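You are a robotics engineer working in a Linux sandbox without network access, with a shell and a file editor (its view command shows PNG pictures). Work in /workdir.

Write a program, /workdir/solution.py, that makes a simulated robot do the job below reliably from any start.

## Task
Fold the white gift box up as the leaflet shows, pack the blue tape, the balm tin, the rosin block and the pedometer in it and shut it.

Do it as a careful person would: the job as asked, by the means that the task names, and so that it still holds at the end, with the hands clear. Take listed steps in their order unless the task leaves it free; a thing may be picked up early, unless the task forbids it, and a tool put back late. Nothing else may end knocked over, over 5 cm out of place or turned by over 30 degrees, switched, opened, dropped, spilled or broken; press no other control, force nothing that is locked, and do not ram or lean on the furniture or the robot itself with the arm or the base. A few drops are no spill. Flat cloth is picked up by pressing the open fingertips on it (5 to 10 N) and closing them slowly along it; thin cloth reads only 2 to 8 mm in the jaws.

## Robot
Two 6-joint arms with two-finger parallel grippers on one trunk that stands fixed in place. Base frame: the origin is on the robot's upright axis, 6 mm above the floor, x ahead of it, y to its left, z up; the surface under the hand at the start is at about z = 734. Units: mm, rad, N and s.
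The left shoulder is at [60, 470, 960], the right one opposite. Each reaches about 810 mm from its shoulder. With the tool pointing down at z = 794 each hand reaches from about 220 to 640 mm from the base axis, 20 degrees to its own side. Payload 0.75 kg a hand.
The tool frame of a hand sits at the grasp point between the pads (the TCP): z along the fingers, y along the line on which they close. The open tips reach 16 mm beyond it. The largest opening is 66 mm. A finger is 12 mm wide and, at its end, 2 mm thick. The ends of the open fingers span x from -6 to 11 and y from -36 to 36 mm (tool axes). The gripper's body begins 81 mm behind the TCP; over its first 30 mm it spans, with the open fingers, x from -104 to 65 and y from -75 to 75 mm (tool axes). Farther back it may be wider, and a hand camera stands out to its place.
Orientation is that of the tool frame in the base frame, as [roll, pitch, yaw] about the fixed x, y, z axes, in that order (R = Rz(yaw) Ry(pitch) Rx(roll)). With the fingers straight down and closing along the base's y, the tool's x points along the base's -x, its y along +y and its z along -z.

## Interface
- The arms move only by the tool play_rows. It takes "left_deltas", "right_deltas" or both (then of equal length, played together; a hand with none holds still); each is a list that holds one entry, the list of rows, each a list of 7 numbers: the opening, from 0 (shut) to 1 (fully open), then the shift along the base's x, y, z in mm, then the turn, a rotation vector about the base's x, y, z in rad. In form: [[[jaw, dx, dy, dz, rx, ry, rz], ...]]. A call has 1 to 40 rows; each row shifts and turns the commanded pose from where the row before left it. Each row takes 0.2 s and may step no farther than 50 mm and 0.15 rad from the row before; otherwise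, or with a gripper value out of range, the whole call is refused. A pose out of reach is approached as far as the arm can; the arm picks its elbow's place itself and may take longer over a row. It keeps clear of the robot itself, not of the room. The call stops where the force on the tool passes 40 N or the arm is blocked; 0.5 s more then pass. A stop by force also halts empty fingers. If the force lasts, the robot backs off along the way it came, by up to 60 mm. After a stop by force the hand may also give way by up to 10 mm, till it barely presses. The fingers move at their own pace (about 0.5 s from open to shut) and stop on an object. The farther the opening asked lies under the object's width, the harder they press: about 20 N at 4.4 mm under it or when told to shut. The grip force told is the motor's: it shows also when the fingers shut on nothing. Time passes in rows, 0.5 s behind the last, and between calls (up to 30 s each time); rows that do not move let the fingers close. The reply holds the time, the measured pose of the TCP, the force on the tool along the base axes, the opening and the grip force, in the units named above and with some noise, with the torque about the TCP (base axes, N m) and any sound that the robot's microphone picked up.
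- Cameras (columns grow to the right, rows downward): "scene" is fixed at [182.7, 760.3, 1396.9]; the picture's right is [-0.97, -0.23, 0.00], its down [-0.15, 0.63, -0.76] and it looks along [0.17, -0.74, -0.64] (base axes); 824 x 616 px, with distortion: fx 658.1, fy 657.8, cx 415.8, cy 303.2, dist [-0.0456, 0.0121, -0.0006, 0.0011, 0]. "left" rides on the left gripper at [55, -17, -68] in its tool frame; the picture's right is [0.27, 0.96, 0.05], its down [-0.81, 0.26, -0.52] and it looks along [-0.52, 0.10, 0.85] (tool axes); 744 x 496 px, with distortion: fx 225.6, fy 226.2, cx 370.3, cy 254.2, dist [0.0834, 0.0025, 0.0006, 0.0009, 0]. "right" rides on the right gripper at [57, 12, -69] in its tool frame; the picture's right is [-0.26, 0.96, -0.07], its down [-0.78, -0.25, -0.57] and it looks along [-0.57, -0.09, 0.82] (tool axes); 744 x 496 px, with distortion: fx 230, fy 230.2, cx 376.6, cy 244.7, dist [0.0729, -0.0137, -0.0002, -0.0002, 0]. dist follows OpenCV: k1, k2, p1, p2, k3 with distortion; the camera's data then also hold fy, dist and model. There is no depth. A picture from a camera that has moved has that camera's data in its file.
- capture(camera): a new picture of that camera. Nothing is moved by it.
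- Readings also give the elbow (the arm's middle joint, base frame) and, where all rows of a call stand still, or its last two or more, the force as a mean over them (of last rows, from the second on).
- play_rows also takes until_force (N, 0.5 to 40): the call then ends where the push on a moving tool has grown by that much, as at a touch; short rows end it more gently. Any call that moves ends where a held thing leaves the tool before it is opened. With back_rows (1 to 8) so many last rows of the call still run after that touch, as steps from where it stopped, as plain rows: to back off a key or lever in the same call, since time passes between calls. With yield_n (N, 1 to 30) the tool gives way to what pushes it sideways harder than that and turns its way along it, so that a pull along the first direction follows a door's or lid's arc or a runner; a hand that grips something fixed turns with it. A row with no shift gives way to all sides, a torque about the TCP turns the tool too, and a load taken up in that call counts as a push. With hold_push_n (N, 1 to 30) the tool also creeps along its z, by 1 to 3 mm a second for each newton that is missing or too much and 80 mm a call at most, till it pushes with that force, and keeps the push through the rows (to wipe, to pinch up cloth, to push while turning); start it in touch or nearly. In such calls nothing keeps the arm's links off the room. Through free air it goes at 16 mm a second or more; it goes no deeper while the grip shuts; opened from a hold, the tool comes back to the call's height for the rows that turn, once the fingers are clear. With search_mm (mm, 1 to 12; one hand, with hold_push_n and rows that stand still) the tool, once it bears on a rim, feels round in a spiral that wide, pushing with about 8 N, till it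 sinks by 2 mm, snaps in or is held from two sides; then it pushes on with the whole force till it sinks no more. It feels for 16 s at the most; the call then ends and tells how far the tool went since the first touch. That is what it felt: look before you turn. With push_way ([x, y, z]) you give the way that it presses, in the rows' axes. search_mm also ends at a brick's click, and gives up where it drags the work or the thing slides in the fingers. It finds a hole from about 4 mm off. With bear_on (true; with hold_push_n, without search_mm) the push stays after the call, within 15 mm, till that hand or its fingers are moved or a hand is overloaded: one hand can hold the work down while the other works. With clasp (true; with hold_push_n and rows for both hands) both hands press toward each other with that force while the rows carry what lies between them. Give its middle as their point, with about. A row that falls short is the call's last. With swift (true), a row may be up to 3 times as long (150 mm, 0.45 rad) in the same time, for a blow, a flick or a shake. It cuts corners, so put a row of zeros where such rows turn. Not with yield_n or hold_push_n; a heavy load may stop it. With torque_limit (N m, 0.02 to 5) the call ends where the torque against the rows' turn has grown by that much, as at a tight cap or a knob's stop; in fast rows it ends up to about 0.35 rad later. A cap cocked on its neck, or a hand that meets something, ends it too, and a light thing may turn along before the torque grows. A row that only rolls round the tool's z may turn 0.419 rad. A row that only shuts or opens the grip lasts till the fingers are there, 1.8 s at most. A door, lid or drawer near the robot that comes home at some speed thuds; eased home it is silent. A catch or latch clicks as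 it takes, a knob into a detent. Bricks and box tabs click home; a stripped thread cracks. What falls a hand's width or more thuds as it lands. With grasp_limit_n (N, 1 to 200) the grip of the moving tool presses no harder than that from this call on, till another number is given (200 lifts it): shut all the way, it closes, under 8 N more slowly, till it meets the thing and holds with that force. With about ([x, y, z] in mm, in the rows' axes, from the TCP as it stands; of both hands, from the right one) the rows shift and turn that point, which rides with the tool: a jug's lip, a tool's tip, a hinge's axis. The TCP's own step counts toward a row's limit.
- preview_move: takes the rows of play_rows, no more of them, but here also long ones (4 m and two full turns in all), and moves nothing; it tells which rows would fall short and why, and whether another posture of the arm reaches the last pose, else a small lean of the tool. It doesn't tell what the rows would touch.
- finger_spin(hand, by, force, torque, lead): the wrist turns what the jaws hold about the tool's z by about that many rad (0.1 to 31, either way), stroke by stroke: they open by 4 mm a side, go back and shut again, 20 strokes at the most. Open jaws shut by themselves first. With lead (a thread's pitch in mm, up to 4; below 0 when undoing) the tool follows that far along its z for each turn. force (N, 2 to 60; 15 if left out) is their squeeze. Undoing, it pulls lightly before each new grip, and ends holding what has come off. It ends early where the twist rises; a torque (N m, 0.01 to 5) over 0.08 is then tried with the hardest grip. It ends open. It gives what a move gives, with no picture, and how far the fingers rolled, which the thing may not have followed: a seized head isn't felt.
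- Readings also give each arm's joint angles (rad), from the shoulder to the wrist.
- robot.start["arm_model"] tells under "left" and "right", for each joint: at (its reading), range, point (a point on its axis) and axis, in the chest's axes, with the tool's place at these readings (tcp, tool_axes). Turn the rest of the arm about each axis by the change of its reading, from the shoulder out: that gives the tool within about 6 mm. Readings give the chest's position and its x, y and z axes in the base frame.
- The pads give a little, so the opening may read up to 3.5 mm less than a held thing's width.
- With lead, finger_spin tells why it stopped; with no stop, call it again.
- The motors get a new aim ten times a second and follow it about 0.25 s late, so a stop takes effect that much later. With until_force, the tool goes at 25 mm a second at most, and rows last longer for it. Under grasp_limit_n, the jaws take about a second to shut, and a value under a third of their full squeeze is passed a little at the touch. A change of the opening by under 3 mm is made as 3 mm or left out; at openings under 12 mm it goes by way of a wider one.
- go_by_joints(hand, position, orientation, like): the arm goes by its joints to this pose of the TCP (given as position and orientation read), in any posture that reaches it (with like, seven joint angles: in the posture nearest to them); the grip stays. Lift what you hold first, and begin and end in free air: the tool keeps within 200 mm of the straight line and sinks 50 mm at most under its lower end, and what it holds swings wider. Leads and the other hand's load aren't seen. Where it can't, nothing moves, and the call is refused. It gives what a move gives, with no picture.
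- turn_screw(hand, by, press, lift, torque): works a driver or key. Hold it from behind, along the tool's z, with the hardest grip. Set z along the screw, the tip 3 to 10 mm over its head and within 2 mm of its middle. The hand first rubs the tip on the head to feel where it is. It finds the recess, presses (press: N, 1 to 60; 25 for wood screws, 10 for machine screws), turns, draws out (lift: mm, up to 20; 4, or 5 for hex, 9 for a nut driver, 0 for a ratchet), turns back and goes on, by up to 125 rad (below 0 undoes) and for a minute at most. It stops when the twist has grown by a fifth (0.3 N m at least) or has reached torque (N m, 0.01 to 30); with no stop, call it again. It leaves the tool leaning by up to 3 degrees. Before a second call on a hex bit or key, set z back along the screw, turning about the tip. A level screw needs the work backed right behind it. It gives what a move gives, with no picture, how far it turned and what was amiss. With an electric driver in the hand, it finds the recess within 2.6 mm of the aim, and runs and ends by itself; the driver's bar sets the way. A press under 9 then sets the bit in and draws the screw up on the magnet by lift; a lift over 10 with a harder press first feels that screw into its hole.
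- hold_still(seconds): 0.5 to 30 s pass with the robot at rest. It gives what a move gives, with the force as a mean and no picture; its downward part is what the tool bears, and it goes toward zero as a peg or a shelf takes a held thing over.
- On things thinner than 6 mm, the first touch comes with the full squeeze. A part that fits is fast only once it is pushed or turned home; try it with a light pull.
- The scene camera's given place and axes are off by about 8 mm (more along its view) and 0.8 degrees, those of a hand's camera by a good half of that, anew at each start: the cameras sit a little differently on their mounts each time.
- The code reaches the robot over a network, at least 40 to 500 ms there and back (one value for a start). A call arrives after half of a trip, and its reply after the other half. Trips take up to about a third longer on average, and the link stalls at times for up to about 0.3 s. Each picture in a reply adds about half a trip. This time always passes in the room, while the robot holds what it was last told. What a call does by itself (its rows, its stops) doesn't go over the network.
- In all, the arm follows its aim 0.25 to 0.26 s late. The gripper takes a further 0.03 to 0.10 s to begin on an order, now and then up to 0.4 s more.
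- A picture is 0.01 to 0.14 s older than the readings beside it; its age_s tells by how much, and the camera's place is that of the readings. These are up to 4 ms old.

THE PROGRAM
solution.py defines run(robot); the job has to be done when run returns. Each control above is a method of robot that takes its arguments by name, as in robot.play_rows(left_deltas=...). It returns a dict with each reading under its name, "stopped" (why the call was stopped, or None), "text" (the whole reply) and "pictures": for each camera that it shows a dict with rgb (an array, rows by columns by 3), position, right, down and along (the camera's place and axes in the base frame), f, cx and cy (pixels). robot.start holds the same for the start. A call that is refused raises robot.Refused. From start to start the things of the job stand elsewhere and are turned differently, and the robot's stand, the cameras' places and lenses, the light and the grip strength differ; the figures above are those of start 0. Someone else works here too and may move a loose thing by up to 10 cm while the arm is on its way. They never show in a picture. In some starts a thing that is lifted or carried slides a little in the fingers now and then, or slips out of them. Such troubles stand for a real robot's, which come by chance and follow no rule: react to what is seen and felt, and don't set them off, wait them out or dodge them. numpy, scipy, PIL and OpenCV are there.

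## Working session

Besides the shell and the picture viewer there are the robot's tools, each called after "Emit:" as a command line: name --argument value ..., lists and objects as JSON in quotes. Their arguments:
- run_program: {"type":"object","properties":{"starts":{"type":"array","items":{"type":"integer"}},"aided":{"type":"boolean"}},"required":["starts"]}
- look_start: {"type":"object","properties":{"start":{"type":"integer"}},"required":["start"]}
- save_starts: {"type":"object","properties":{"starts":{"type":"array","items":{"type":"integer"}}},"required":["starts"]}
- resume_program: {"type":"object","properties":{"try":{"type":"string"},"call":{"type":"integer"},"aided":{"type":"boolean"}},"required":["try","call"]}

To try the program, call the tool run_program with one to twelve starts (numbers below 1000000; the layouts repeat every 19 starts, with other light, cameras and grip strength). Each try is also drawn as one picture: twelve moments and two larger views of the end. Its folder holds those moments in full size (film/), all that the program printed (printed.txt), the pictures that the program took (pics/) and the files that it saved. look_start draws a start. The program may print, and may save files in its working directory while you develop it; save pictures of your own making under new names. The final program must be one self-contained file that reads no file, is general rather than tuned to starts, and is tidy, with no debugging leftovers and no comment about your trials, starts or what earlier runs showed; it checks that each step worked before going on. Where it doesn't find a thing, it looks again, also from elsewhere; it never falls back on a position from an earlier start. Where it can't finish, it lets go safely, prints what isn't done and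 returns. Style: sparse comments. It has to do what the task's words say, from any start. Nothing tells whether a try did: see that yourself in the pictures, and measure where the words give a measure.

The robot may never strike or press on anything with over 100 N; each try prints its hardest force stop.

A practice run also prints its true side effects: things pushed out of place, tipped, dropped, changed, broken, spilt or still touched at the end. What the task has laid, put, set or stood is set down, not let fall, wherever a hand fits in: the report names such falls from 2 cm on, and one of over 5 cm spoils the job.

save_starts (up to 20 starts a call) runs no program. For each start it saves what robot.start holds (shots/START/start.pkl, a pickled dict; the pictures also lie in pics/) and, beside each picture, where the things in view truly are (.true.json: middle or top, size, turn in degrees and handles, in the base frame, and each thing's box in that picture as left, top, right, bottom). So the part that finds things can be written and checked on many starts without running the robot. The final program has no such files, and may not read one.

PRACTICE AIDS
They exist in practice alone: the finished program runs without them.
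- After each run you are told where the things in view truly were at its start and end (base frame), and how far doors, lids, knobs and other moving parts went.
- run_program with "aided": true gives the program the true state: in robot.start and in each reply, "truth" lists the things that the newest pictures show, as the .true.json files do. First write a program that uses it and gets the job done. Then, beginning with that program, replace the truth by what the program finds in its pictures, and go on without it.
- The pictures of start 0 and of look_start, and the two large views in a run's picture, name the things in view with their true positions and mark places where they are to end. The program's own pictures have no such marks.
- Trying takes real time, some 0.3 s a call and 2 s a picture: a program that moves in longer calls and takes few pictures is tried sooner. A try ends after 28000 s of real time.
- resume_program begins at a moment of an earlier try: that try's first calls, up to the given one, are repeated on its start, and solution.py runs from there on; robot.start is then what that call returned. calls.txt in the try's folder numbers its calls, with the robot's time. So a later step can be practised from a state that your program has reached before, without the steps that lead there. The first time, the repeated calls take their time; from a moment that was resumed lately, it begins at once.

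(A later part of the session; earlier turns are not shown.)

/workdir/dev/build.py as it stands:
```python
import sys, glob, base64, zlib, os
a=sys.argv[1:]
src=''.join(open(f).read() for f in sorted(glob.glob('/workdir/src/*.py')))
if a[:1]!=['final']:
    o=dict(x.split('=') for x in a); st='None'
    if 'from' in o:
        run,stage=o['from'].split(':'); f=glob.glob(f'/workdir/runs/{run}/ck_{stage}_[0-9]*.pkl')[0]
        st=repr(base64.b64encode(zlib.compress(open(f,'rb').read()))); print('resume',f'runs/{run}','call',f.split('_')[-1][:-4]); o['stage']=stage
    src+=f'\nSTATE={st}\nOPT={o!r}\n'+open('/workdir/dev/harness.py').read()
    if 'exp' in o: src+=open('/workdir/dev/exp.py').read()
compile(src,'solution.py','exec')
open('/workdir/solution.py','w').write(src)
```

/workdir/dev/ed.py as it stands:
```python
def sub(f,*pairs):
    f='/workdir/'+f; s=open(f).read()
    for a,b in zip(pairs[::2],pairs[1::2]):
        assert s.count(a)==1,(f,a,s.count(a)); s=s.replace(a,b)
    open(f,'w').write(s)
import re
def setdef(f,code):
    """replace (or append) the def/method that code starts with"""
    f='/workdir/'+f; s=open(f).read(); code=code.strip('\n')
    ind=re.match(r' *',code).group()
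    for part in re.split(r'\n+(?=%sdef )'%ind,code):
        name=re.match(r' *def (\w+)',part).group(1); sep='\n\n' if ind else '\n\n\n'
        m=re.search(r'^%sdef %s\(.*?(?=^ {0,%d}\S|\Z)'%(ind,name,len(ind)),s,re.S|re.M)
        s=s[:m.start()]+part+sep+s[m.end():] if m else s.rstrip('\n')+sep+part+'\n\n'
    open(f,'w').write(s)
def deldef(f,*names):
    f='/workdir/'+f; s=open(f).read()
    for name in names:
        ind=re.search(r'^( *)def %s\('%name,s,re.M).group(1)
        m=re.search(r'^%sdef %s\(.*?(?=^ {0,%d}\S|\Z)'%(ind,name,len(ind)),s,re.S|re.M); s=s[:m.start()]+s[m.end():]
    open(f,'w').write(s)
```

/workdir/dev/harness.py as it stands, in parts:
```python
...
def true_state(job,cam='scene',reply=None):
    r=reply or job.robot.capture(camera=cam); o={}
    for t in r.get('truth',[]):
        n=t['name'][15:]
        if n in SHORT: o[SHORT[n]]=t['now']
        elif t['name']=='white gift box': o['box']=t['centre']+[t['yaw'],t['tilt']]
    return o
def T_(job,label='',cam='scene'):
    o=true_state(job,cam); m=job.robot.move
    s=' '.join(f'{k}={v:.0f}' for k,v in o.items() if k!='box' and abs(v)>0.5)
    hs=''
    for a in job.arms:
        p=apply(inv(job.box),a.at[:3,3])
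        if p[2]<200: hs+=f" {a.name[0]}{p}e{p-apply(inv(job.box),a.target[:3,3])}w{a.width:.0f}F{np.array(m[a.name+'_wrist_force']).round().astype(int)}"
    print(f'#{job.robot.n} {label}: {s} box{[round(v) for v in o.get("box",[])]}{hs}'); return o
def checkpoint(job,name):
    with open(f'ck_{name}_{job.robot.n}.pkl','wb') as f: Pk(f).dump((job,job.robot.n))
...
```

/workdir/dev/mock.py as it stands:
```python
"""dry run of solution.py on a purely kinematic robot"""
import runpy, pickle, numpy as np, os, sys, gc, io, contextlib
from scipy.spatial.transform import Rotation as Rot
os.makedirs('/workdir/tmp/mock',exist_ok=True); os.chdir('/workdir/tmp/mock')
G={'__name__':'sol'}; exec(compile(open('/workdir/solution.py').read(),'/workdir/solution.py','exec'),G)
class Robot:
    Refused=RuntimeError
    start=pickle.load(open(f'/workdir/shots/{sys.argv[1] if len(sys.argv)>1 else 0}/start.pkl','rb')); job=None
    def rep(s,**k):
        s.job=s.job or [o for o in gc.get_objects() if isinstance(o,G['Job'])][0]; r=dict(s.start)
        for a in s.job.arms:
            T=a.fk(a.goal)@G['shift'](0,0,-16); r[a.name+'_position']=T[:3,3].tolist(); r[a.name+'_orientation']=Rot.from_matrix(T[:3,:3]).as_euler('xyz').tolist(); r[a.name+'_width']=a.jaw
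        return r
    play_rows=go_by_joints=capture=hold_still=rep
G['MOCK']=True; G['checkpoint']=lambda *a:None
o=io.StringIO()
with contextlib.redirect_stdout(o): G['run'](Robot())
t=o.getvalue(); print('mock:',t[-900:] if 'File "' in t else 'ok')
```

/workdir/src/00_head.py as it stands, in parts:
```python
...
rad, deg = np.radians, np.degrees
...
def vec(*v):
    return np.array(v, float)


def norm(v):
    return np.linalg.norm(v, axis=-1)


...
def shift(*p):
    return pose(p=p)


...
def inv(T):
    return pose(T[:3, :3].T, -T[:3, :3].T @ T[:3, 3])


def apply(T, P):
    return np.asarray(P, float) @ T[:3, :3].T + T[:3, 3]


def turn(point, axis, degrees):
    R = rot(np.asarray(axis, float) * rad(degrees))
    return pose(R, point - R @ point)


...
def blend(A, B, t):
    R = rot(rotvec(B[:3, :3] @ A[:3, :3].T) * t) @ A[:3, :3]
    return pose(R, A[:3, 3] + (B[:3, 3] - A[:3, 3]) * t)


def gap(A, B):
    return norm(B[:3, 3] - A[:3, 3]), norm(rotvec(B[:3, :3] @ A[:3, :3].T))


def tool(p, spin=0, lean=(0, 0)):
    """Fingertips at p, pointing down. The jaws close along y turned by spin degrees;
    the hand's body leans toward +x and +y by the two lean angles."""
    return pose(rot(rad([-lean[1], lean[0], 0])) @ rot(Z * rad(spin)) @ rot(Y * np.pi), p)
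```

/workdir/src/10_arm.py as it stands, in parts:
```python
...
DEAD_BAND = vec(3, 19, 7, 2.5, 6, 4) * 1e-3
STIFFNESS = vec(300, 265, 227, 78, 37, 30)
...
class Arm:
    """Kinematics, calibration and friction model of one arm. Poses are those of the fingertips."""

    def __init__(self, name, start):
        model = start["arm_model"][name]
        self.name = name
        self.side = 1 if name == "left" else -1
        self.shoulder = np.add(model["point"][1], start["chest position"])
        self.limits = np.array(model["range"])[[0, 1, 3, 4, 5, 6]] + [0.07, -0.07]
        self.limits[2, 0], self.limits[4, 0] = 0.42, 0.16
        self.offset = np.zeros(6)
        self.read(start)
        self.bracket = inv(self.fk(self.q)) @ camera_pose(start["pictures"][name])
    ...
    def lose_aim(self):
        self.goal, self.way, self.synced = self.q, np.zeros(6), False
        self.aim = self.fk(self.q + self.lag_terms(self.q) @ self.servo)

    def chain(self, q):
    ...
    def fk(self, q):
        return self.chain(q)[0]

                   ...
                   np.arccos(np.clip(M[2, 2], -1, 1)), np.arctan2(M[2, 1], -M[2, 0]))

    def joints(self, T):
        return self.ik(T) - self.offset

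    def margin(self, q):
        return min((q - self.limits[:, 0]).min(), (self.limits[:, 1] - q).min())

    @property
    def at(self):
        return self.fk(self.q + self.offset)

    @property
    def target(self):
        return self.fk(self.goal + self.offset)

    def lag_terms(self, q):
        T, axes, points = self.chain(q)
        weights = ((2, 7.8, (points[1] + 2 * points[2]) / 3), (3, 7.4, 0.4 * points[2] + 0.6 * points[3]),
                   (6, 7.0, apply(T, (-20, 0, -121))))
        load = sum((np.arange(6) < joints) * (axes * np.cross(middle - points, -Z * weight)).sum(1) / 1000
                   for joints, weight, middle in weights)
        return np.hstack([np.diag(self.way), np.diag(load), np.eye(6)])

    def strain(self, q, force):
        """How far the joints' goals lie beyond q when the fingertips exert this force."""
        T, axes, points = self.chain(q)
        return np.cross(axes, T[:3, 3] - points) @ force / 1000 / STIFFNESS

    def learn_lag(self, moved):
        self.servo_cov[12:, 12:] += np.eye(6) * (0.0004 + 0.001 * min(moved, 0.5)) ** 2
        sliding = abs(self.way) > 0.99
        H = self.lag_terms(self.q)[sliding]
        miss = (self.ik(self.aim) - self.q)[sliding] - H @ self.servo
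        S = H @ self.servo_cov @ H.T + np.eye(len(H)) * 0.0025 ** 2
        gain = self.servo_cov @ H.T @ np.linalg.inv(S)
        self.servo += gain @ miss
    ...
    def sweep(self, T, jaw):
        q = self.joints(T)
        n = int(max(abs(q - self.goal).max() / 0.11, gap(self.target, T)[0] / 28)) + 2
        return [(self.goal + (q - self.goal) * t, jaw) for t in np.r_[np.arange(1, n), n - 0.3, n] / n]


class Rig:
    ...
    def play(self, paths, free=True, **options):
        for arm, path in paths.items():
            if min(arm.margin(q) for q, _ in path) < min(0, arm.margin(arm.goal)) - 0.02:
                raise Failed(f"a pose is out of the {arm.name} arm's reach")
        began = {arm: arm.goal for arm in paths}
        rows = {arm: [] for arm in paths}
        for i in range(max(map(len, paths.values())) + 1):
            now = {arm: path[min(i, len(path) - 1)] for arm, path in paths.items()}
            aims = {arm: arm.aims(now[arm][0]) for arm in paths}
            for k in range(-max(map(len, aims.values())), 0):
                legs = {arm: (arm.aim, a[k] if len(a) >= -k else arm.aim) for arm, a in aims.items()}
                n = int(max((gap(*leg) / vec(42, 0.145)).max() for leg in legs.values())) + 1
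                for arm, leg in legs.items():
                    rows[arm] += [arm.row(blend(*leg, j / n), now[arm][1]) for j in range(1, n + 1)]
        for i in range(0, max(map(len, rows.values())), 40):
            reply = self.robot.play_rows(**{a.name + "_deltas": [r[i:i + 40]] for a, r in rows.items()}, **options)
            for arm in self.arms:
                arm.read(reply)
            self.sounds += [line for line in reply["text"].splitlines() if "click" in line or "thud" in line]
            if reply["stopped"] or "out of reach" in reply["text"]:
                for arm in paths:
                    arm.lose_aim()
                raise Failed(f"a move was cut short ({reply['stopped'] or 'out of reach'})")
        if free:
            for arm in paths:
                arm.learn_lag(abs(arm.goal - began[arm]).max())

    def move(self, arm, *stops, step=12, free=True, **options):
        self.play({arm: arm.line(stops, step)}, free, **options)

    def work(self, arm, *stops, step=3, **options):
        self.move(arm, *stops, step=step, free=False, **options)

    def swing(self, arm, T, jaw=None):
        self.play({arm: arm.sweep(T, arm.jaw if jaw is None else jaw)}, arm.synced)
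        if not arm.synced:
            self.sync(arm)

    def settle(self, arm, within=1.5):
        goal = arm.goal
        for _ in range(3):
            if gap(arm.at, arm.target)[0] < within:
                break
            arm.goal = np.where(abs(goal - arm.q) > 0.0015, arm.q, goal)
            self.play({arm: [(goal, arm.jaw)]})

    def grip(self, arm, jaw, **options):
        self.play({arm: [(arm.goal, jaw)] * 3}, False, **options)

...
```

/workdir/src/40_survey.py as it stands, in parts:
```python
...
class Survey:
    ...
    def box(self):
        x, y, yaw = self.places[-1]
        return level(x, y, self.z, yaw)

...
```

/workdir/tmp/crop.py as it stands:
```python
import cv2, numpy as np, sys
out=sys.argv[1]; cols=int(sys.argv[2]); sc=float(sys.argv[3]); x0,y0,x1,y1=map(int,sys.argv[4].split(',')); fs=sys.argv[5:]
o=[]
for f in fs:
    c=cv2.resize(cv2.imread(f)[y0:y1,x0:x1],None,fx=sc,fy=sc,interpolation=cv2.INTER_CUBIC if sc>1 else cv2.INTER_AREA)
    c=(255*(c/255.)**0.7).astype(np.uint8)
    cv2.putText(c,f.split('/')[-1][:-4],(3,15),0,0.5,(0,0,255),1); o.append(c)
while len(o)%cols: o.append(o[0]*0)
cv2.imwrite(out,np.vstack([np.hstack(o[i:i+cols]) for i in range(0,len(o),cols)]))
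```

View /workdir/tmp/a.png

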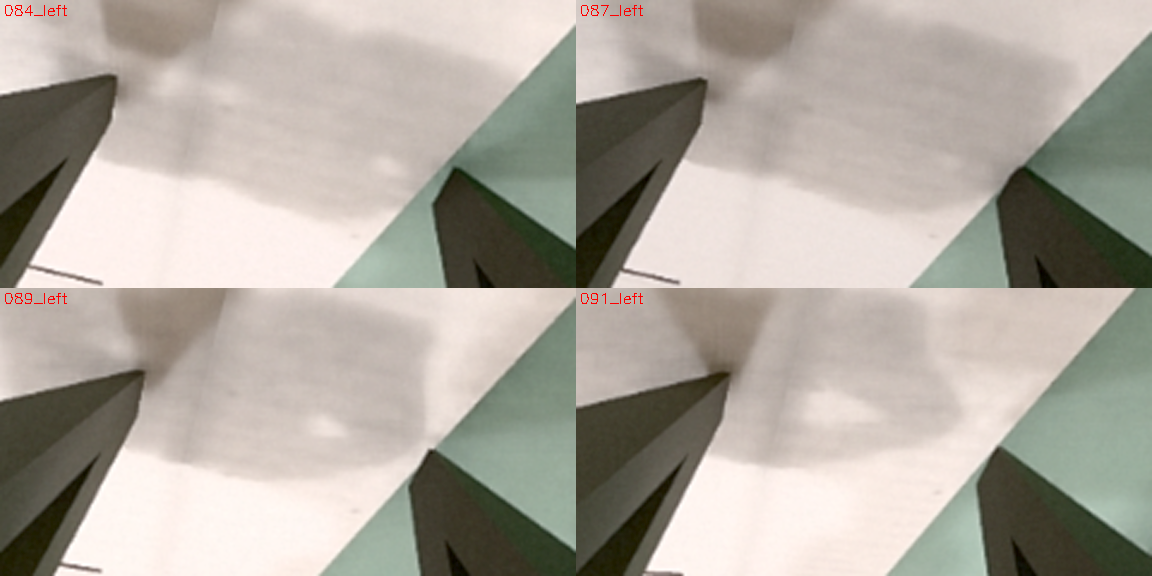

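```bash
cd /workdir/dev && cat > /tmp/p.py <<'EOF'
from ed import *
sub('src/10_arm.py',
'''Poses are those of the fingertips."""
''','''Poses are those of the fingertips."""

    force = np.zeros(3)
''',
'''        self.goal, self.way, self.synced = self.q, np.zeros(6), False
''','''        self.goal, self.way, self.force, self.synced = self.q, np.zeros(6), np.zeros(3), False
''',
"if min(arm.margin(q) for q, _ in path)","if min(arm.margin(q) for q, *_ in path)",
"arm.aims(now[arm][0])","arm.aims(*now[arm][::2])",
"[(goal, arm.jaw)]","[(goal, arm.jaw, arm.force)]",
"[(arm.goal, jaw)] * 3","[(arm.goal, jaw, arm.force)] * 3",
"(self.goal + (q - self.goal) * t, jaw) for","(self.goal + (q - self.goal) * t, jaw, 0 * Z) for")
setdef('src/10_arm.py','''
    def aims(self, q, force):
        """Aims that bring the joints to q; where a joint reverses, its dead band is taken up first."""
        old, new, before = self.goal + self.strain(self.goal, self.force), q + self.strain(q, force), self.way
        self.way = np.clip(before + (new - old) / 0.0004, -1, 1)
        reverses = (abs(self.way - before) * DEAD_BAND).max() > 0.009
        steps = [old, new] if reverses and abs(new - old).max() < 0.05 else [new]
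        self.goal, self.force = q, force
        return [self.fk(s + self.lag_terms(s) @ self.servo) for s in steps]

    def line(self, stops, step):
        """Samples along straight lines through stops: a pose, or with it a jaw and a force to exert."""
        last, samples = (self.target, self.jaw, self.force), []
        for stop in stops:
            stop = stop if isinstance(stop, tuple) else (stop,)
            stop += (None, last[1], 0 * Z)[len(stop):]
            mm, angle = gap(last[0], stop[0])
            n = int(max(mm / step, angle / min(0.1, step * 0.02), abs(stop[1] - last[1]) / step / 2,
                        norm(stop[2] - last[2]) / 4, 0.01) + 0.999)
            samples += [(self.joints(blend(last[0], stop[0], t)), last[1] + (stop[1] - last[1]) * t,
                         last[2] + (stop[2] - last[2]) * t) for t in np.arange(1, n + 1) / n]
            last = stop
        return samples

    def press(self, arm, force):
        self.work(arm, (arm.target, arm.jaw, force))
''')
EOF
python3 /tmp/p.py 2>&1 || PYTHONPATH=. python3 /tmp/p.py; cd ..; cat > dev/exp.py <<'EOF'
def e4(j):
    L,R=j.arms; B=j.box
    H=B@tool((30,0,4),90,(0,-25))
    j.swing(R,shift(0,0,60)@H,60); j.move(R,shift(0,0,6)@H); j.settle(R); j.work(R,H,(H,60,-Z*15)); T_(j,'hold')
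    checkpoint(j,'held'); e5(j)
def e5(j):
    L,R=j.arms; B=j.box
    def P(d,z,lean,F=0,N=0,w=66): # outer fingertip d inside the edge
        return (B@turn(vec(-129.6+d,0,z),-Y,lean)@tool((-129.6+d+w/2,10,z),-90),w,-Z*F+B[:3,0]*N)
    j.swing(L,*P(-8,60,0)[:2])
    for lean,F,d in ((0,3,3),(20,3,3),(20,12,6)):
        j.move(L,P(-8,12,lean)); j.work(L,P(-8,-1.5,lean),P(-8,-1.5,lean,F)); T_(j,f'down {lean} {F} {d}','left')
        j.work(L,P(d,-1.5,lean,F),step=1.5); T_(j,' in','left')
        j.work(L,P(d,-1.5,lean),P(d+0.5,3,lean),step=1); T_(j,' up','left')
        j.work(L,P(d+2,10,lean),step=1); o=T_(j,' up','left')
        if o.get('Ls',0)>5: break
        j.work(L,P(-8,15,lean))
    for a in (30,60,90,110,130,150):
        j.work(L,*[P(48-40*np.cos(rad(b)),40*np.sin(rad(b)),0,w=max(0,66-b*2)) for b in (a-20,a-10,a)],step=3); T_(j,a,'left')
        if a in(30,90,130,150):
            j.work(L,*[P(48-40*np.cos(rad(b)),40*np.sin(rad(b)),0,w=0) for b in np.linspace(a,max(a-70,3),5)]); T_(j,' back','left')
            j.work(L,*[P(48-40*np.cos(rad(b)),40*np.sin(rad(b)),0,w=0) for b in np.linspace(max(a-70,3),a,5)])
    j.move(L,shift(0,0,100)@L.target); T_(j,'off','left')
EOF
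python3 dev/build.py exp=e4 from=010_start0:calibrate_both && python3 dev/mock.py
```

```text
Traceback (most recent call last):
  File "/tmp/p.py", line 1, in <module>
    from ed import *
ModuleNotFoundError: No module named 'ed'
resume runs/010_start0 call 57
mock: ok
```

Emit:
resume_program --try "runs/010_start0" --call 57 --aided true

```text
start 0: the program ran to its end; ended at 186 s after 17 calls; force stops 0; side effects: lifter box is still touched; picture: runs/013_start0/film.png
truly, at the start (base frame, mm): white gift box middle [390.0, 57.0, 735.0], turned -14.0 degrees; blue tape middle [272.0, -260.0, 748.0], turned 16.0 degrees; white gift box inside top [391.0, 58.0, 737.0], turned -14.0 degrees; balm tin middle [288.0, -204.0, 748.0], turned -5.0 degrees; rosin block middle [359.0, -218.0, 748.0], turned 115.0 degrees; pedometer middle [374.0, -292.0, 747.0], turned 23.0 degrees; white gift box left front ear middle [261.0, -28.0, 735.0], turned to -0.0 degrees (shut 90.0, open 0.0); white gift box front wall middle [364.0, -51.0, 735.0], turned to -0.0 degrees (shut 90.0, open 0.0); white gift box left side middle [288.0, 81.0, 735.0], turned to 0.0 degrees (shut 90.0, open 0.0); white gift box wall top middle [358.0, -78.0, 735.0], turned to -0.0 degrees (shut 90.0, open 0.0); white gift box inner wall middle [352.0, -104.0, 735.0], turned to 0.0 degrees (shut 90.0, open 0.0); gift goods tray middle [313.0, -247.0, 739.0], turned -92.0 degrees; white gift box right front ear middle [467.0, -77.0, 735.0], turned to -0.0 degrees (shut 90.0, open 0.0); white gift box left back ear middle [314.0, 188.0, 735.0], turned to 0.0 degrees (shut 90.0, open 0.0); white gift box right side middle [493.0, 32.0, 735.0], turned to 0.0 degrees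 (shut 90.0, open 0.0); white gift box back wall middle [416.0, 164.0, 735.0], turned to -0.0 degrees (shut 90.0, open 0.0)
truly, at the end (base frame, mm): white gift box middle [390.0, 53.0, 735.0], turned -13.0 degrees; blue tape middle [272.0, -260.0, 748.0], turned 16.0 degrees; white gift box inside top [391.0, 55.0, 737.0], turned -13.0 degrees; balm tin middle [288.0, -204.0, 748.0], turned -5.0 degrees; rosin block middle [359.0, -218.0, 748.0], turned 115.0 degrees; pedometer middle [374.0, -292.0, 747.0], turned 23.0 degrees; white gift box left side middle [288.0, 77.0, 735.0], turned to 0.0 degrees (shut 90.0, open 0.0); white gift box right side middle [493.0, 28.0, 735.0], turned to 0.0 degrees (shut 90.0, open 0.0); white gift box left back ear middle [313.0, 184.0, 735.0], turned to 0.0 degrees (shut 90.0, open 0.0); white gift box front wall middle [365.0, -55.0, 735.0], turned to 0.0 degrees (shut 90.0, open 0.0); white gift box back wall middle [416.0, 161.0, 735.0], turned to 0.0 degrees (shut 90.0, open 0.0); white gift box right front ear middle [467.0, -81.0, 735.0], turned to 0.0 degrees (shut 90.0, open 0.0); white gift box left front ear middle [262.0, -32.0, 735.0], turned to 0.0 degrees (shut 90.0, open 0.0); white gift box wall top middle [359.0, -82.0, 735.0], turned to -0.0 degrees (shut 90.0, open 0.0); white gift box right back ear middle [519.0, 136.0, 735.0], turned to 0.0 degrees (shut 90.0, open 0.0); white gift box inner wall middle [352.0, -108.0, 735.0], turned to -0.0 degrees (shut 90.0, open 0.0)
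truly, parts that move: white gift box left front ear turns from 90 (shut) to 0 (open) degrees: -0 at the start, -0 to -0 on the way, 0 at the end; white gift box front wall turns from 90 (shut) to 0 (open) degrees: -0 at the start, -0 to -0 on the way, 0 at the end; white gift box left side turns from 90 (shut) to 0 (open) degrees: 0 at the start, 0 to 0 on the way, 0 at the end; white gift box wall top turns from 90 (shut) to 0 (open) degrees: -0 at the start, -0 to -0 on the way, -0 at the end; white gift box inner wall turns from 90 (shut) to 0 (open) degrees: 0 at the start, 0 to 0 on the way, -0 at the end; white gift box right front ear turns from 90 (shut) to 0 (open) degrees: -0 at the start, -0 to -0 on the way, 0 at the end; white gift box left back ear turns from 90 (shut) to 0 (open) degrees: 0 at the start, 0 to 0 on the way, 0 at the end; white gift box right side turns from 90 (shut) to 0 (open) degrees: 0 at the start, 0 to 0 on the way, 0 at the end
#61 hold:  box[391, 54, 735, -13, 0] r[28.4 -1.8  4. ]e[-1.6 -1.8  0. ]w60F[14 18 15]
#65 down 0 3 3:  box[391, 54, 735, -13, 0] l[-104.9    9.5    1.8]e[-0.3 -0.5  3.3]w64F[ 1 -2 16] r[28.2 -2.2  4. ]e[-1.8 -2.2 -0. ]w60F[14 18 15]
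#67  in:  box[391, 53, 735, -13, 0] l[-103.1    8.8    2.2]e[-9.5 -1.2  3.7]w62F[-21  22  21] r[28.6 -2.5  3.9]e[-1.4 -2.5 -0.1]w60F[14 16 16]
#69  up:  box[391, 53, 735, -13, 0] l[-92.7   9.2   5.3]e[ 0.4 -0.8  2.3]w66F[-2  4 -6] r[28.5 -2.7  4.1]e[-1.5 -2.7  0.1]w60F[12 15 17]
#71  up:  box[391, 53, 735, -13, 0] l[-91.9  11.    9. ]e[-0.3  1.  -1. ]w66F[-2  2 -8] r[28.4 -2.7  4.1]e[-1.6 -2.7  0.1]w60F[13 15 16]
   [ 74 left hand out of reach, approached as far as the arm can row 7 (row 7: the arm would meet the robot's body; short by 4.0 mm and 0.017 rad) ]
wn {lean} {F} {d}','left')
                             ~~~~~~^^^^^^^^^^^^^^^^^^^^^^^^^^^^^^^^^^^^^
  File "solution.py", line 268, in work
    self.move(arm, *stops, step=step, free=False, **options)
    ~~~~~~~~~^^^^^^^^^^^^^^^^^^^^^^^^^^^^^^^^^^^^^^^^^^^^^^^
  File "solution.py", line 265, in move
    self.play({arm: arm.line(stops, step)}, free, **options)
    ~~~~~~~~~^^^^^^^^^^^^^^^^^^^^^^^^^^^^^^^^^^^^^^^^^^^^^^^
  File "solution.py", line 259, in play
    raise Failed(f"a move was cut short ({reply['stopped'] or 'out of reach'})")
<run_path>.Failed: a move was cut short (out of reach)
```

```bash
cd /workdir && cat > dev/p <<'EOF'
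#!/usr/bin/env bash
cd /workdir/dev && (echo "from ed import *"; cat) | python3 -
EOF
chmod +x dev/p; dev/p <<'EOF'
sub('dev/exp.py',"((0,3,3),(20,3,3),(20,12,6))","((6,1,6),(6,2,12),(10,6,18))",
"j.move(L,P(-8,12,lean)); j.work(L,P(-8,-1.5,lean),P(-8,-1.5,lean,F))","j.move(L,P(-4,12,lean)); j.work(L,P(-4,-1.5,lean),P(-4,-1.5,lean,F))","P(-8,15,lean)","P(-4,15,lean)")
EOF
python3 dev/build.py exp=e5 from=013_start0:held && python3 dev/mock.py
```

```text
resume runs/013_start0 call 61
mock: ok
```

Emit:
resume_program --try "runs/013_start0" --call 61 --aided true

```text
start 0: the program ran to its end; ended at 262 s after 45 calls; force stops 0; side effects: lifter box is still touched; picture: runs/014_start0/film.png
truly, at the start (base frame, mm): white gift box middle [390.0, 57.0, 735.0], turned -14.0 degrees; blue tape middle [272.0, -260.0, 748.0], turned 16.0 degrees; white gift box inside top [391.0, 58.0, 737.0], turned -14.0 degrees; balm tin middle [288.0, -204.0, 748.0], turned -5.0 degrees; rosin block middle [359.0, -218.0, 748.0], turned 115.0 degrees; pedometer middle [374.0, -292.0, 747.0], turned 23.0 degrees; white gift box left front ear middle [261.0, -28.0, 735.0], turned to -0.0 degrees (shut 90.0, open 0.0); white gift box front wall middle [364.0, -51.0, 735.0], turned to -0.0 degrees (shut 90.0, open 0.0); white gift box left side middle [288.0, 81.0, 735.0], turned to 0.0 degrees (shut 90.0, open 0.0); white gift box wall top middle [358.0, -78.0, 735.0], turned to -0.0 degrees (shut 90.0, open 0.0); white gift box inner wall middle [352.0, -104.0, 735.0], turned to 0.0 degrees (shut 90.0, open 0.0); gift goods tray middle [313.0, -247.0, 739.0], turned -92.0 degrees; white gift box right front ear middle [467.0, -77.0, 735.0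], turned to -0.0 degrees (shut 90.0, open 0.0); white gift box left back ear middle [314.0, 188.0, 735.0], turned to 0.0 degrees (shut 90.0, open 0.0); white gift box right side middle [493.0, 32.0, 735.0], turned to 0.0 degrees (shut 90.0, open 0.0); white gift box back wall middle [416.0, 164.0, 735.0], turned to -0.0 degrees (shut 90.0, open 0.0)
truly, at the end (base frame, mm): white gift box middle [393.0, 51.0, 735.0], turned -14.0 degrees; blue tape middle [272.0, -260.0, 748.0], turned 16.0 degrees; white gift box inside top [393.0, 53.0, 737.0], turned -14.0 degrees; balm tin middle [288.0, -204.0, 748.0], turned -5.0 degrees; rosin block middle [359.0, -218.0, 748.0], turned 115.0 degrees; white gift box left side middle [290.0, 76.0, 735.0], turned to 0.0 degrees (shut 90.0, open 0.0); white gift box right side middle [496.0, 26.0, 735.0], turned to 0.0 degrees (shut 90.0, open 0.0); white gift box front wall middle [367.0, -57.0, 735.0], turned to 0.1 degrees (shut 90.0, open 0.0); white gift box back wall middle [419.0, 159.0, 735.0], turned to 0.0 degrees (shut 90.0, open 0.0); white gift box left back ear middle [316.0, 183.0, 735.0], turned to 0.0 degrees (shut 90.0, open 0.0); white gift box right front ear middle [469.0, -83.0, 735.0], turned to 0.0 degrees (shut 90.0, open 0.0); white gift box left front ear middle [264.0, -34.0, 735.0], turned to 0.0 degrees (shut 90.0, open 0.0); white gift box right back ear middle [521.0, 133.0, 735.0], turned to 0.0 degrees (shut 90.0, open 0.0); white gift box inner wall middle [354.0, -110.0, 735.0], turned to -0.0 degrees (shut 90.0, open 0.0); white gift box lid middle [444.0, 261.0, 735.0], turned to -0.0 degrees (shut 90.0, open 0.0); white gift box left lid wing middle [351.0, 287.0, 735.0], turned to 0.0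 degrees (shut 90.0, open 0.0)
truly, parts that move: white gift box left front ear turns from 90 (shut) to 0 (open) degrees: -0 at the start, -0 to -0 on the way, 0 at the end; white gift box front wall turns from 90 (shut) to 0 (open) degrees: -0 at the start, -0 to 0.1 on the way, 0.1 at the end; white gift box left side turns from 90 (shut) to 0 (open) degrees: 0 at the start, 0 to 6 on the way, 0 at the end; white gift box wall top turns from 90 (shut) to 0 (open) degrees: -0 at the start, -0 to -0 on the way, -0 at the end; white gift box inner wall turns from 90 (shut) to 0 (open) degrees: 0 at the start, 0 to 0 on the way, -0 at the end; white gift box right front ear turns from 90 (shut) to 0 (open) degrees: -0 at the start, -0 to -0 on the way, 0 at the end; white gift box left back ear turns from 90 (shut) to 0 (open) degrees: 0 at the start, 0 to 0 on the way, 0 at the end; white gift box right side turns from 90 (shut) to 0 (open) degrees: 0 at the start, 0 to 0 on the way, 0 at the end
  18  14] r[28.1 -2.7  4.1]e[-1.9 -2.7  0.1]w60F[14 16 16]
#79  up: Ls=1 box[391, 52, 735, -13, 0] l[-94.5   8.    2.5]e[-10.2  -2.   -3.9]w66F[-9  4 -9] r[28.6 -3.8  4.3]e[-1.4 -3.8  0.3]w59F[12 12 17]
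#81  up: Ls=6 box[391, 52, 735, -13, 0] l[-94.    8.3   5.9]e[-11.2  -1.7  -7.5]w66F[-10   2 -10] r[28.7 -3.7  4.3]e[-1.3 -3.7  0.3]w59F[14 15 17]
#83 30: Ls=1 box[393, 51, 735, -14, 0] l[-113.8   10.6   20. ]e[-0.6  0.6 -0. ]w7F[  8 -12  -7] r[29.5 -4.7  4.1]e[-0.5 -4.7  0.1]w59F[10 11 18]
#85  back:  box[393, 51, 735, -14, 0] l[-122.2   10.4    1.9]e[-0.6  0.4 -0.2]w0F[ 3 -3  8] r[29.6 -4.8  4.1]e[-0.4 -4.8  0.1]w59F[11 10 18]
#88 60:  box[393, 51, 735, -14, 0] l[-102.6   10.8   33.3]e[-1.   0.8 -1.3]w0F[-9 12  2] r[29.6 -4.8  4.1]e[-0.4 -4.8  0.1]w59F[10 10 19]
#90 90:  box[393, 51, 735, -14, 0] l[-81.6  11.   39.7]e[ 0.   1.  -0.3]w0F[-9 13  3] r[29.6 -4.8  4.1]e[-0.4 -4.8  0.1]w59F[10 10 20]
#92  back:  box[393, 51, 735, -14, 0] l[-118.7   10.7   12.9]e[ 0.5  0.7 -0.8]w0F[ 2 -4  5] r[29.5 -4.8  4.1]e[-0.5 -4.8  0.1]w59F[10 11 19]
#95 110:  box[393, 51, 735, -14, 0] l[-68.3  11.6  37.4]e[-0.3  1.6 -0.2]w0F[-10  13   2] r[29.5 -4.8  4.1]e[-0.5 -4.8  0.1]w59F[10 10 19]
#97 130:  box[393, 51, 735, -14, 0] l[-55.4  11.4  30.9]e[0.5 1.4 0.2]w0F[-10  13   3] r[29.4 -4.8  4.1]e[-0.6 -4.8  0.1]w59F[11 11 19]
#99  back:  box[393, 51, 735, -14, 0] l[-100.7   10.1   34.5]e[ 0.9  0.1 -0.1]w0F[  9 -12  -6] r[29.3 -4.7  4.1]e[-0.7 -4.7  0.1]w59F[11 10 18]
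#102 150:  box[393, 51, 735, -14, 0] l[-47.6   9.7  21.3]e[-0.6 -0.3  1.3]w0F[-15  16   7] r[29.5 -4.9  4.1]e[-0.5 -4.9  0.1]w59F[11 11 18]
#104  back:  box[393, 51, 735, -14, 0] l[-87.5  10.1  38.2]e[ 1.1  0.1 -1.2]w0F[  9 -14  -6] r[29.5 -4.9  4.1]e[-0.5 -4.9  0.1]w59F[ 9 10 19]
   [ 106 left hand out of reach, approached as far as the arm can row 1 (row 1: the arm would meet the other arm; short by 11.0 mm and 0.017 rad) ]
"solution.py", line 649, in run
    if 'exp' in OPT: globals()[OPT['exp']](job)
                     ~~~~~~~~~~~~~~~~~~~~~^^^^^
  File "solution.py", line 674, in e5
    j.move(L,shift(0,0,100)@L.target); T_(j,'off','left')
    ~~~~~~^^^^^^^^^^^^^^^^^^^^^^^^^^^
  File "solution.py", line 265, in move
    self.play({arm: arm.line(stops, step)}, free, **options)
    ~~~~~~~~~^^^^^^^^^^^^^^^^^^^^^^^^^^^^^^^^^^^^^^^^^^^^^^^
  File "solution.py", line 259, in play
    raise Failed(f"a move was cut short ({reply['stopped'] or 'out of reach'})")
<run_path>.Failed: a move was cut short (out of reach)
```

```bash
cd /workdir && head -8 runs/014_start0/printed.txt | cut -c1-110; python3 tmp/crop.py tmp/a.png 2 2.4 260,200,500,320 $(ls runs/014_start0/pics/*left.png | tail -18 | head -8 | tail -4)
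```

```text
#65 down 6 1 6:  box[390, 54, 735, -13, 0] l[-102.5   11.6    2.5]e[-1.7  1.6  0.5]w66F[ 1  0 11] r[28.3 -2.1 
#67  in:  box[390, 54, 735, -13, 0] l[-96.6   9.    2.4]e[-5.8 -1.   0.4]w66F[-12  15  11] r[28.2 -2.2  4.2]e[
#69  up:  box[390, 53, 735, -13, 0] l[-95.8   9.1   2.6]e[-5.5 -0.9 -3.8]w66F[-5  3 -9] r[28.2 -2.3  4.3]e[-1.
#71  up: Ls=1 box[390, 53, 735, -13, 0] l[-89.4  10.6  12.7]e[-0.7  0.6 -0.7]w66F[-3  2 -9] r[28.2 -2.3  4.3]e
#75 down 6 2 12: Ls=1 box[390, 53, 735, -13, 0] l[-102.    11.2    2.6]e[-1.2  1.2  0.7]w66F[ 2 -4 10] r[28.1 
#77  in: Ls=1 box[390, 53, 735, -13, 0] l[-95.6   9.    1.8]e[-10.9  -1.   -0.1]w66F[-17  18  14] r[28.1 -2.7 
#79  up: Ls=1 box[391, 52, 735, -13, 0] l[-94.5   8.    2.5]e[-10.2  -2.   -3.9]w66F[-9  4 -9] r[28.6 -3.8  4.
#81  up: Ls=6 box[391, 52, 735, -13, 0] l[-94.    8.3   5.9]e[-11.2  -1.7  -7.5]w66F[-10   2 -10] r[28.7 -3.7 
```

View /workdir/tmp/a.png

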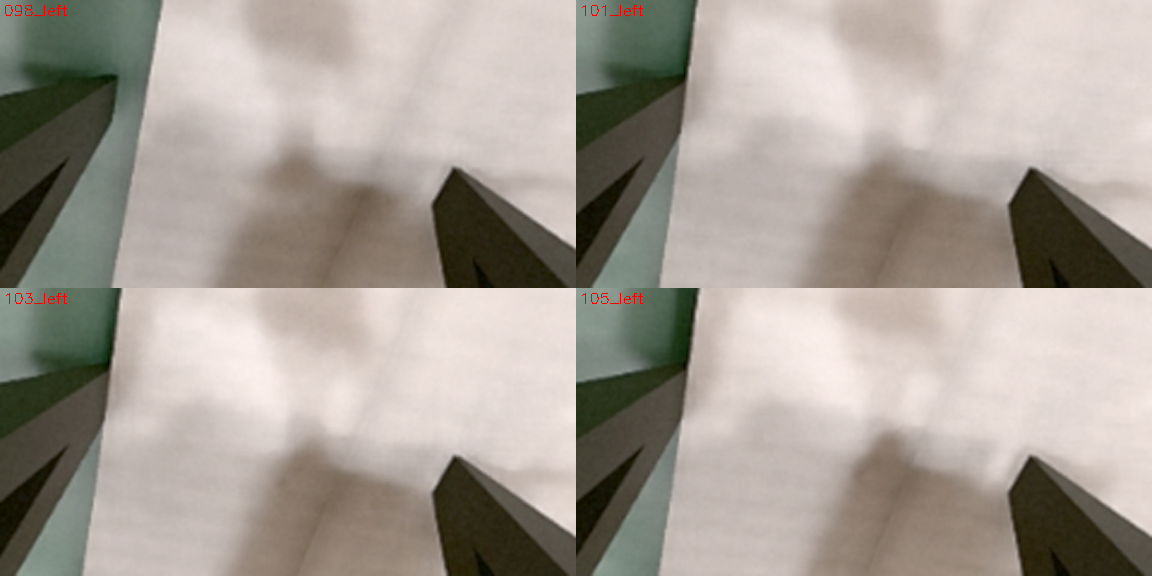

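```bash
cd /workdir && dev/p <<'EOF'
setdef('src/10_arm.py','''
    def strain(self, q, force):
        """How far the joints' goals lie beyond q when the fingertips exert this force."""
        T, axes, points = self.chain(q)
        return (np.cross(axes, T[:3, 3] - points) / 1000 / STIFFNESS[:, None]) @ force

    @property
    def push(self):
        """The force at the fingertips, from how far the joints are held back."""
        held = self.goal + self.strain(self.goal, self.force) - self.q
        return np.linalg.lstsq(self.strain(self.q, np.eye(3)), held, rcond=None)[0]
'''.replace('    @property\n    def push','    @property\n    dXf push'))
sub('src/10_arm.py','dXf','def')
setdef('dev/harness.py','''
def T_(job,label='',cam='scene',only=None):
    o=true_state(job,cam); m=job.robot.move
    s=' '.join(f'{k}={v:.0f}' for k,v in o.items() if k!='box' and abs(v)>1.5)
    hs=''; f=lambda v:','.join(f'{x:.0f}' for x in v)
    for a in job.arms:
        p=apply(inv(job.box),a.at[:3,3])
        if p[2]<200 and cam in ('scene',a.name): hs+=f" {a.name[0]}({f(p)})e({f(p-apply(inv(job.box),a.target[:3,3]))})w{a.width:.0f}F({f(a.push@job.box[:3,:3])})"
    print(f'#{job.robot.n} {label}: {s} B({f(o.get("box",[]))}){hs}'); return o
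''')
setdef('dev/exp.py','''
def e5(j):
    L,R=j.arms; B=j.box
    def P(x,z,lean=6,fx=0,fz=0,w=66):
        return (B@turn(vec(x,0,z),-Y,lean)@tool((x+w/2,10,z),-90),w,Z*fz+B[:3,0]*fx)
    def A(a,r,N=0,T=0,w=66,dz=0):
        c,s=np.cos(rad(a)),np.sin(rad(a)); return P(-81.5-r*c,r*s-1.5+dz,6,N*c+T*s,-N*s+T*c,w)
    j.swing(L,*P(-135,60)[:2])
    j.move(L,P(-135,12)); j.work(L,P(-135,-1.5),P(-135,-1.5,fz=-2),P(-130,-1.5,fx=7,fz=-1),step=2); T_(j,'in','left')
    for a in (5,12,25,40):
        j.work(L,A(a,48,7,2),step=1.5); T_(j,a,'left')
    j.work(L,A(50,48,0,3,w=30,dz=-6),step=1.5); T_(j,50,'left')
    j.work(L,A(30,48,w=30,dz=-8),step=1.5); T_(j,' b30','left')
    j.work(L,A(20,42,w=30,dz=-4),step=1.5); T_(j,' b20','left')
    last=20
    for a in (60,90,120,150):
        j.work(L,*[A(b,36,w=0) for b in np.linspace(last,a,6)[1:]]); T_(j,a,'left'); last=a/3
        j.work(L,*[A(b,40,w=0) for b in np.linspace(a,last,6)[1:]]); T_(j,' back','left')
    j.robot.hold_still(seconds=20); T_(j,'20s','left')
''')
EOF
python3 dev/build.py exp=e5 from=013_start0:held && python3 dev/mock.py
```

```text
resume runs/013_start0 call 61
mock: ok
```

Emit:
resume_program --try "runs/013_start0" --call 61 --aided true

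```text
start 0: the program ran to its end; ended at 262 s after 36 calls; force stops 0; side effects: lifter box is still touched; picture: runs/015_start0/film.png
truly, at the start (base frame, mm): white gift box middle [390.0, 57.0, 735.0], turned -14.0 degrees; blue tape middle [272.0, -260.0, 748.0], turned 16.0 degrees; white gift box inside top [391.0, 58.0, 737.0], turned -14.0 degrees; balm tin middle [288.0, -204.0, 748.0], turned -5.0 degrees; rosin block middle [359.0, -218.0, 748.0], turned 115.0 degrees; pedometer middle [374.0, -292.0, 747.0], turned 23.0 degrees; white gift box left front ear middle [261.0, -28.0, 735.0], turned to -0.0 degrees (shut 90.0, open 0.0); white gift box front wall middle [364.0, -51.0, 735.0], turned to -0.0 degrees (shut 90.0, open 0.0); white gift box left side middle [288.0, 81.0, 735.0], turned to 0.0 degrees (shut 90.0, open 0.0); white gift box wall top middle [358.0, -78.0, 735.0], turned to -0.0 degrees (shut 90.0, open 0.0); white gift box inner wall middle [352.0, -104.0, 735.0], turned to 0.0 degrees (shut 90.0, open 0.0); gift goods tray middle [313.0, -247.0, 739.0], turned -92.0 degrees; white gift box right front ear middle [467.0, -77.0, 735.0], turned to -0.0 degrees (shut 90.0, open 0.0); white gift box left back ear middle [314.0, 188.0, 735.0], turned to 0.0 degrees (shut 90.0, open 0.0); white gift box right side middle [493.0, 32.0, 735.0], turned to 0.0 degrees (shut 90.0, open 0.0); white gift box back wall middle [416.0, 164.0, 735.0], turned to -0.0 degrees (shut 90.0, open 0.0)
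truly, at the end (base frame, mm): white gift box middle [390.0, 52.0, 735.0], turned -13.0 degrees; blue tape middle [272.0, -260.0, 748.0], turned 16.0 degrees; white gift box inside top [390.0, 54.0, 737.0], turned -13.0 degrees; balm tin middle [288.0, -204.0, 748.0], turned -5.0 degrees; rosin block middle [359.0, -218.0, 748.0], turned 115.0 degrees; pedometer middle [374.0, -292.0, 747.0], turned 23.0 degrees; white gift box left side middle [287.0, 76.0, 735.0], turned to 0.0 degrees (shut 90.0, open 0.0); white gift box right side middle [493.0, 28.0, 735.0], turned to 0.0 degrees (shut 90.0, open 0.0); white gift box left back ear middle [312.0, 183.0, 735.0], turned to 0.0 degrees (shut 90.0, open 0.0); white gift box front wall middle [365.0, -56.0, 735.0], turned to 0.0 degrees (shut 90.0, open 0.0); white gift box back wall middle [415.0, 160.0, 735.0], turned to 0.0 degrees (shut 90.0, open 0.0); white gift box right front ear middle [467.0, -81.0, 735.0], turned to 0.0 degrees (shut 90.0, open 0.0); white gift box left front ear middle [262.0, -34.0, 735.0], turned to 0.0 degrees (shut 90.0, open 0.0); white gift box right back ear middle [518.0, 135.0, 735.0], turned to 0.0 degrees (shut 90.0, open 0.0); white gift box inner wall middle [353.0, -109.0, 735.0], turned to -0.0 degrees (shut 90.0, open 0.0); white gift box left lid wing middle [347.0, 287.0, 735.0], turned to 0.0 degrees (shut 90.0, open 0.0)
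truly, parts that move: white gift box left front ear turns from 90 (shut) to 0 (open) degrees: -0 at the start, -0 to -0 on the way, 0 at the end; white gift box front wall turns from 90 (shut) to 0 (open) degrees: -0 at the start, -0 to -0 on the way, 0 at the end; white gift box left side turns from 90 (shut) to 0 (open) degrees: 0 at the start, 0 to 5.9 on the way, 0 at the end; white gift box wall top turns from 90 (shut) to 0 (open) degrees: -0 at the start, -0 to -0 on the way, -0 at the end; white gift box inner wall turns from 90 (shut) to 0 (open) degrees: 0 at the start, 0 to 0 on the way, -0 at the end; white gift box right front ear turns from 90 (shut) to 0 (open) degrees: -0 at the start, -0 to -0 on the way, 0 at the end; white gift box left back ear turns from 90 (shut) to 0 (open) degrees: 0 at the start, 0 to 0 on the way, 0 at the end; white gift box right side turns from 90 (shut) to 0 (open) degrees: 0 at the start, 0 to 0 on the way, 0 at the end
#65 in:  B(390,53,735,-13,0) l(-96,8,3)e(2,-2,1)w66F(5,1,-1)
#67 5: Ls=2 B(391,53,735,-13,0) l(-95,7,4)e(1,-3,-2)w66F(5,1,5)
#69 12: Ls=6 B(391,53,735,-13,0) l(-95,7,8)e(1,-3,-4)w66F(5,3,8)
#71 25:  B(391,53,735,-13,0) l(-83,7,25)e(9,-3,3)w66F(1,1,0)
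#73 40:  B(391,53,735,-13,0) l(-78,8,33)e(7,-2,1)w66F(-0,0,1)
#75 50:  B(391,52,735,-13,0) l(-92,7,34)e(5,-3,3)w30F(1,2,1)
#77  b30:  B(390,52,735,-13,0) l(-108,11,16)e(-0,1,-0)w30F(0,1,1)
#79  b20:  B(390,52,735,-13,0) l(-107,12,10)e(-1,2,-0)w30F(0,-0,-0)
#81 60:  B(390,52,735,-13,0) l(-101,12,28)e(-2,2,-1)w0F(-0,0,1)
#83  back:  B(390,52,735,-13,0) l(-119,12,11)e(-0,2,-1)w0F(-1,-0,2)
#85 90:  B(390,52,735,-13,0) l(-83,12,34)e(-1,2,-1)w0F(-0,1,2)
#87  back:  B(390,52,735,-13,0) l(-117,12,18)e(-1,2,-1)w0F(-1,0,1)
#89 120:  B(390,52,735,-13,0) l(-64,12,29)e(-1,2,-1)w0F(-1,-1,1)
#91  back:  B(390,52,735,-13,0) l(-112,11,23)e(0,1,-2)w0F(-2,0,3)
#93 150:  B(390,52,735,-13,0) l(-50,12,16)e(-0,2,-0)w0F(-1,0,2)
#95  back:  B(390,52,735,-13,0) l(-106,12,29)e(1,2,0)w0F(-2,-1,1)
#97 20s:  B(390,52,735,-13,0) l(-106,12,29)e(1,2,0)w0F(-2,-1,1)
```

```bash
cd /workdir && dev/p <<'EOF'
sub('dev/harness.py','''({f(p)})e(''','''({f(p[:2])},{p[2]:.1f})e(''','''F({f(a.push@job.box[:3,:3])})"''','''g{m[a.name+'_finger_force']:.0f}F({f(a.push@job.box[:3,:3])})"''')
setdef('dev/exp.py','''
def e6(j):
    L,R=j.arms; B=j.box
    def P(x,z,a,w,F=0,jaw=None): # inner fingertip at x,z ; a = roll that lifts the outer finger
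        return (B@turn(vec(x,0,z),Y,a)@tool((x-w/2,10,z),-90),w if jaw is None else jaw,-Z*F)
    j.swing(L,*P(-68,60,-3,66)[:2])
    for a0,F,g in ((-2.8,12,7),(-3.5,15,12),(-2.8,8,4)):
        j.move(L,P(-68,12,a0,66),grasp_limit_n=200); j.work(L,P(-68,1.5,a0,66),P(-68,1.5,a0,66,F)); T_(j,'down','left')
        j.work(L,P(-68,1.5,a0,62,F),step=1); j.grip(L,54,grasp_limit_n=g); T_(j,' in','left'); w=L.width
        for a in (1,6,15):
            j.work(L,P(-68,1.5,a,w,F,50),step=1); o=T_(j,a,'left')
            if a>3 and o['Ls']<3: break
        else: break
        j.work(L,P(-68,12,a0,L.width))
    checkpoint(j,'lifted')
    j.work(L,P(-68,1.5,30,w,F,45),step=1); o=T_(j,30,'left')
    j.work(L,P(-68,1.5,20,w-6,F,40),step=1); o=T_(j,20,'left')
    j.work(L,P(-68,1.5,10,w-12,F,30),step=1); o=T_(j,10,'left')
    j.work(L,P(-68,1.5,5,16,F),step=2); o=T_(j,'shut','left')
    j.work(L,P(-68,1.5,0,66,F),step=3); T_(j,'open','left')
    j.robot.hold_still(seconds=20); T_(j,'20s','left')
''')
EOF
python3 dev/build.py exp=e6 from=010_start0:calibrate_both && python3 dev/mock.py
```

```text
resume runs/010_start0 call 57
mock: #61 down:  B() l(-101,10,-0.1)e(0,-0,0)w66g0F(0,-0,-12)
#64  in:  B() l(-99,10,-0.0)e(0,-0,0)w54g0F(-0,0,-12)
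#66 1:  B() l(-95,10,2.0)e(0,-0,0)w50g0F(0,0,-12)
#68 6:  B() l(-95,10,4.3)e(-0,0,0)w50g0F(0,-0,-12)
Traceback (most recent call last):
  File "/workdir/solution.py", line 657, in run
    if 'exp' in OPT: globals()[OPT['exp']](job)
                     ~~~~~~~~~~~~~~~~~~~~~^^^^^
  File "/workdir/solution.py", line 695, in e6
    if a>3 and o['Ls']<3: break
               ~^^^^^^
KeyError: 'Ls'
```

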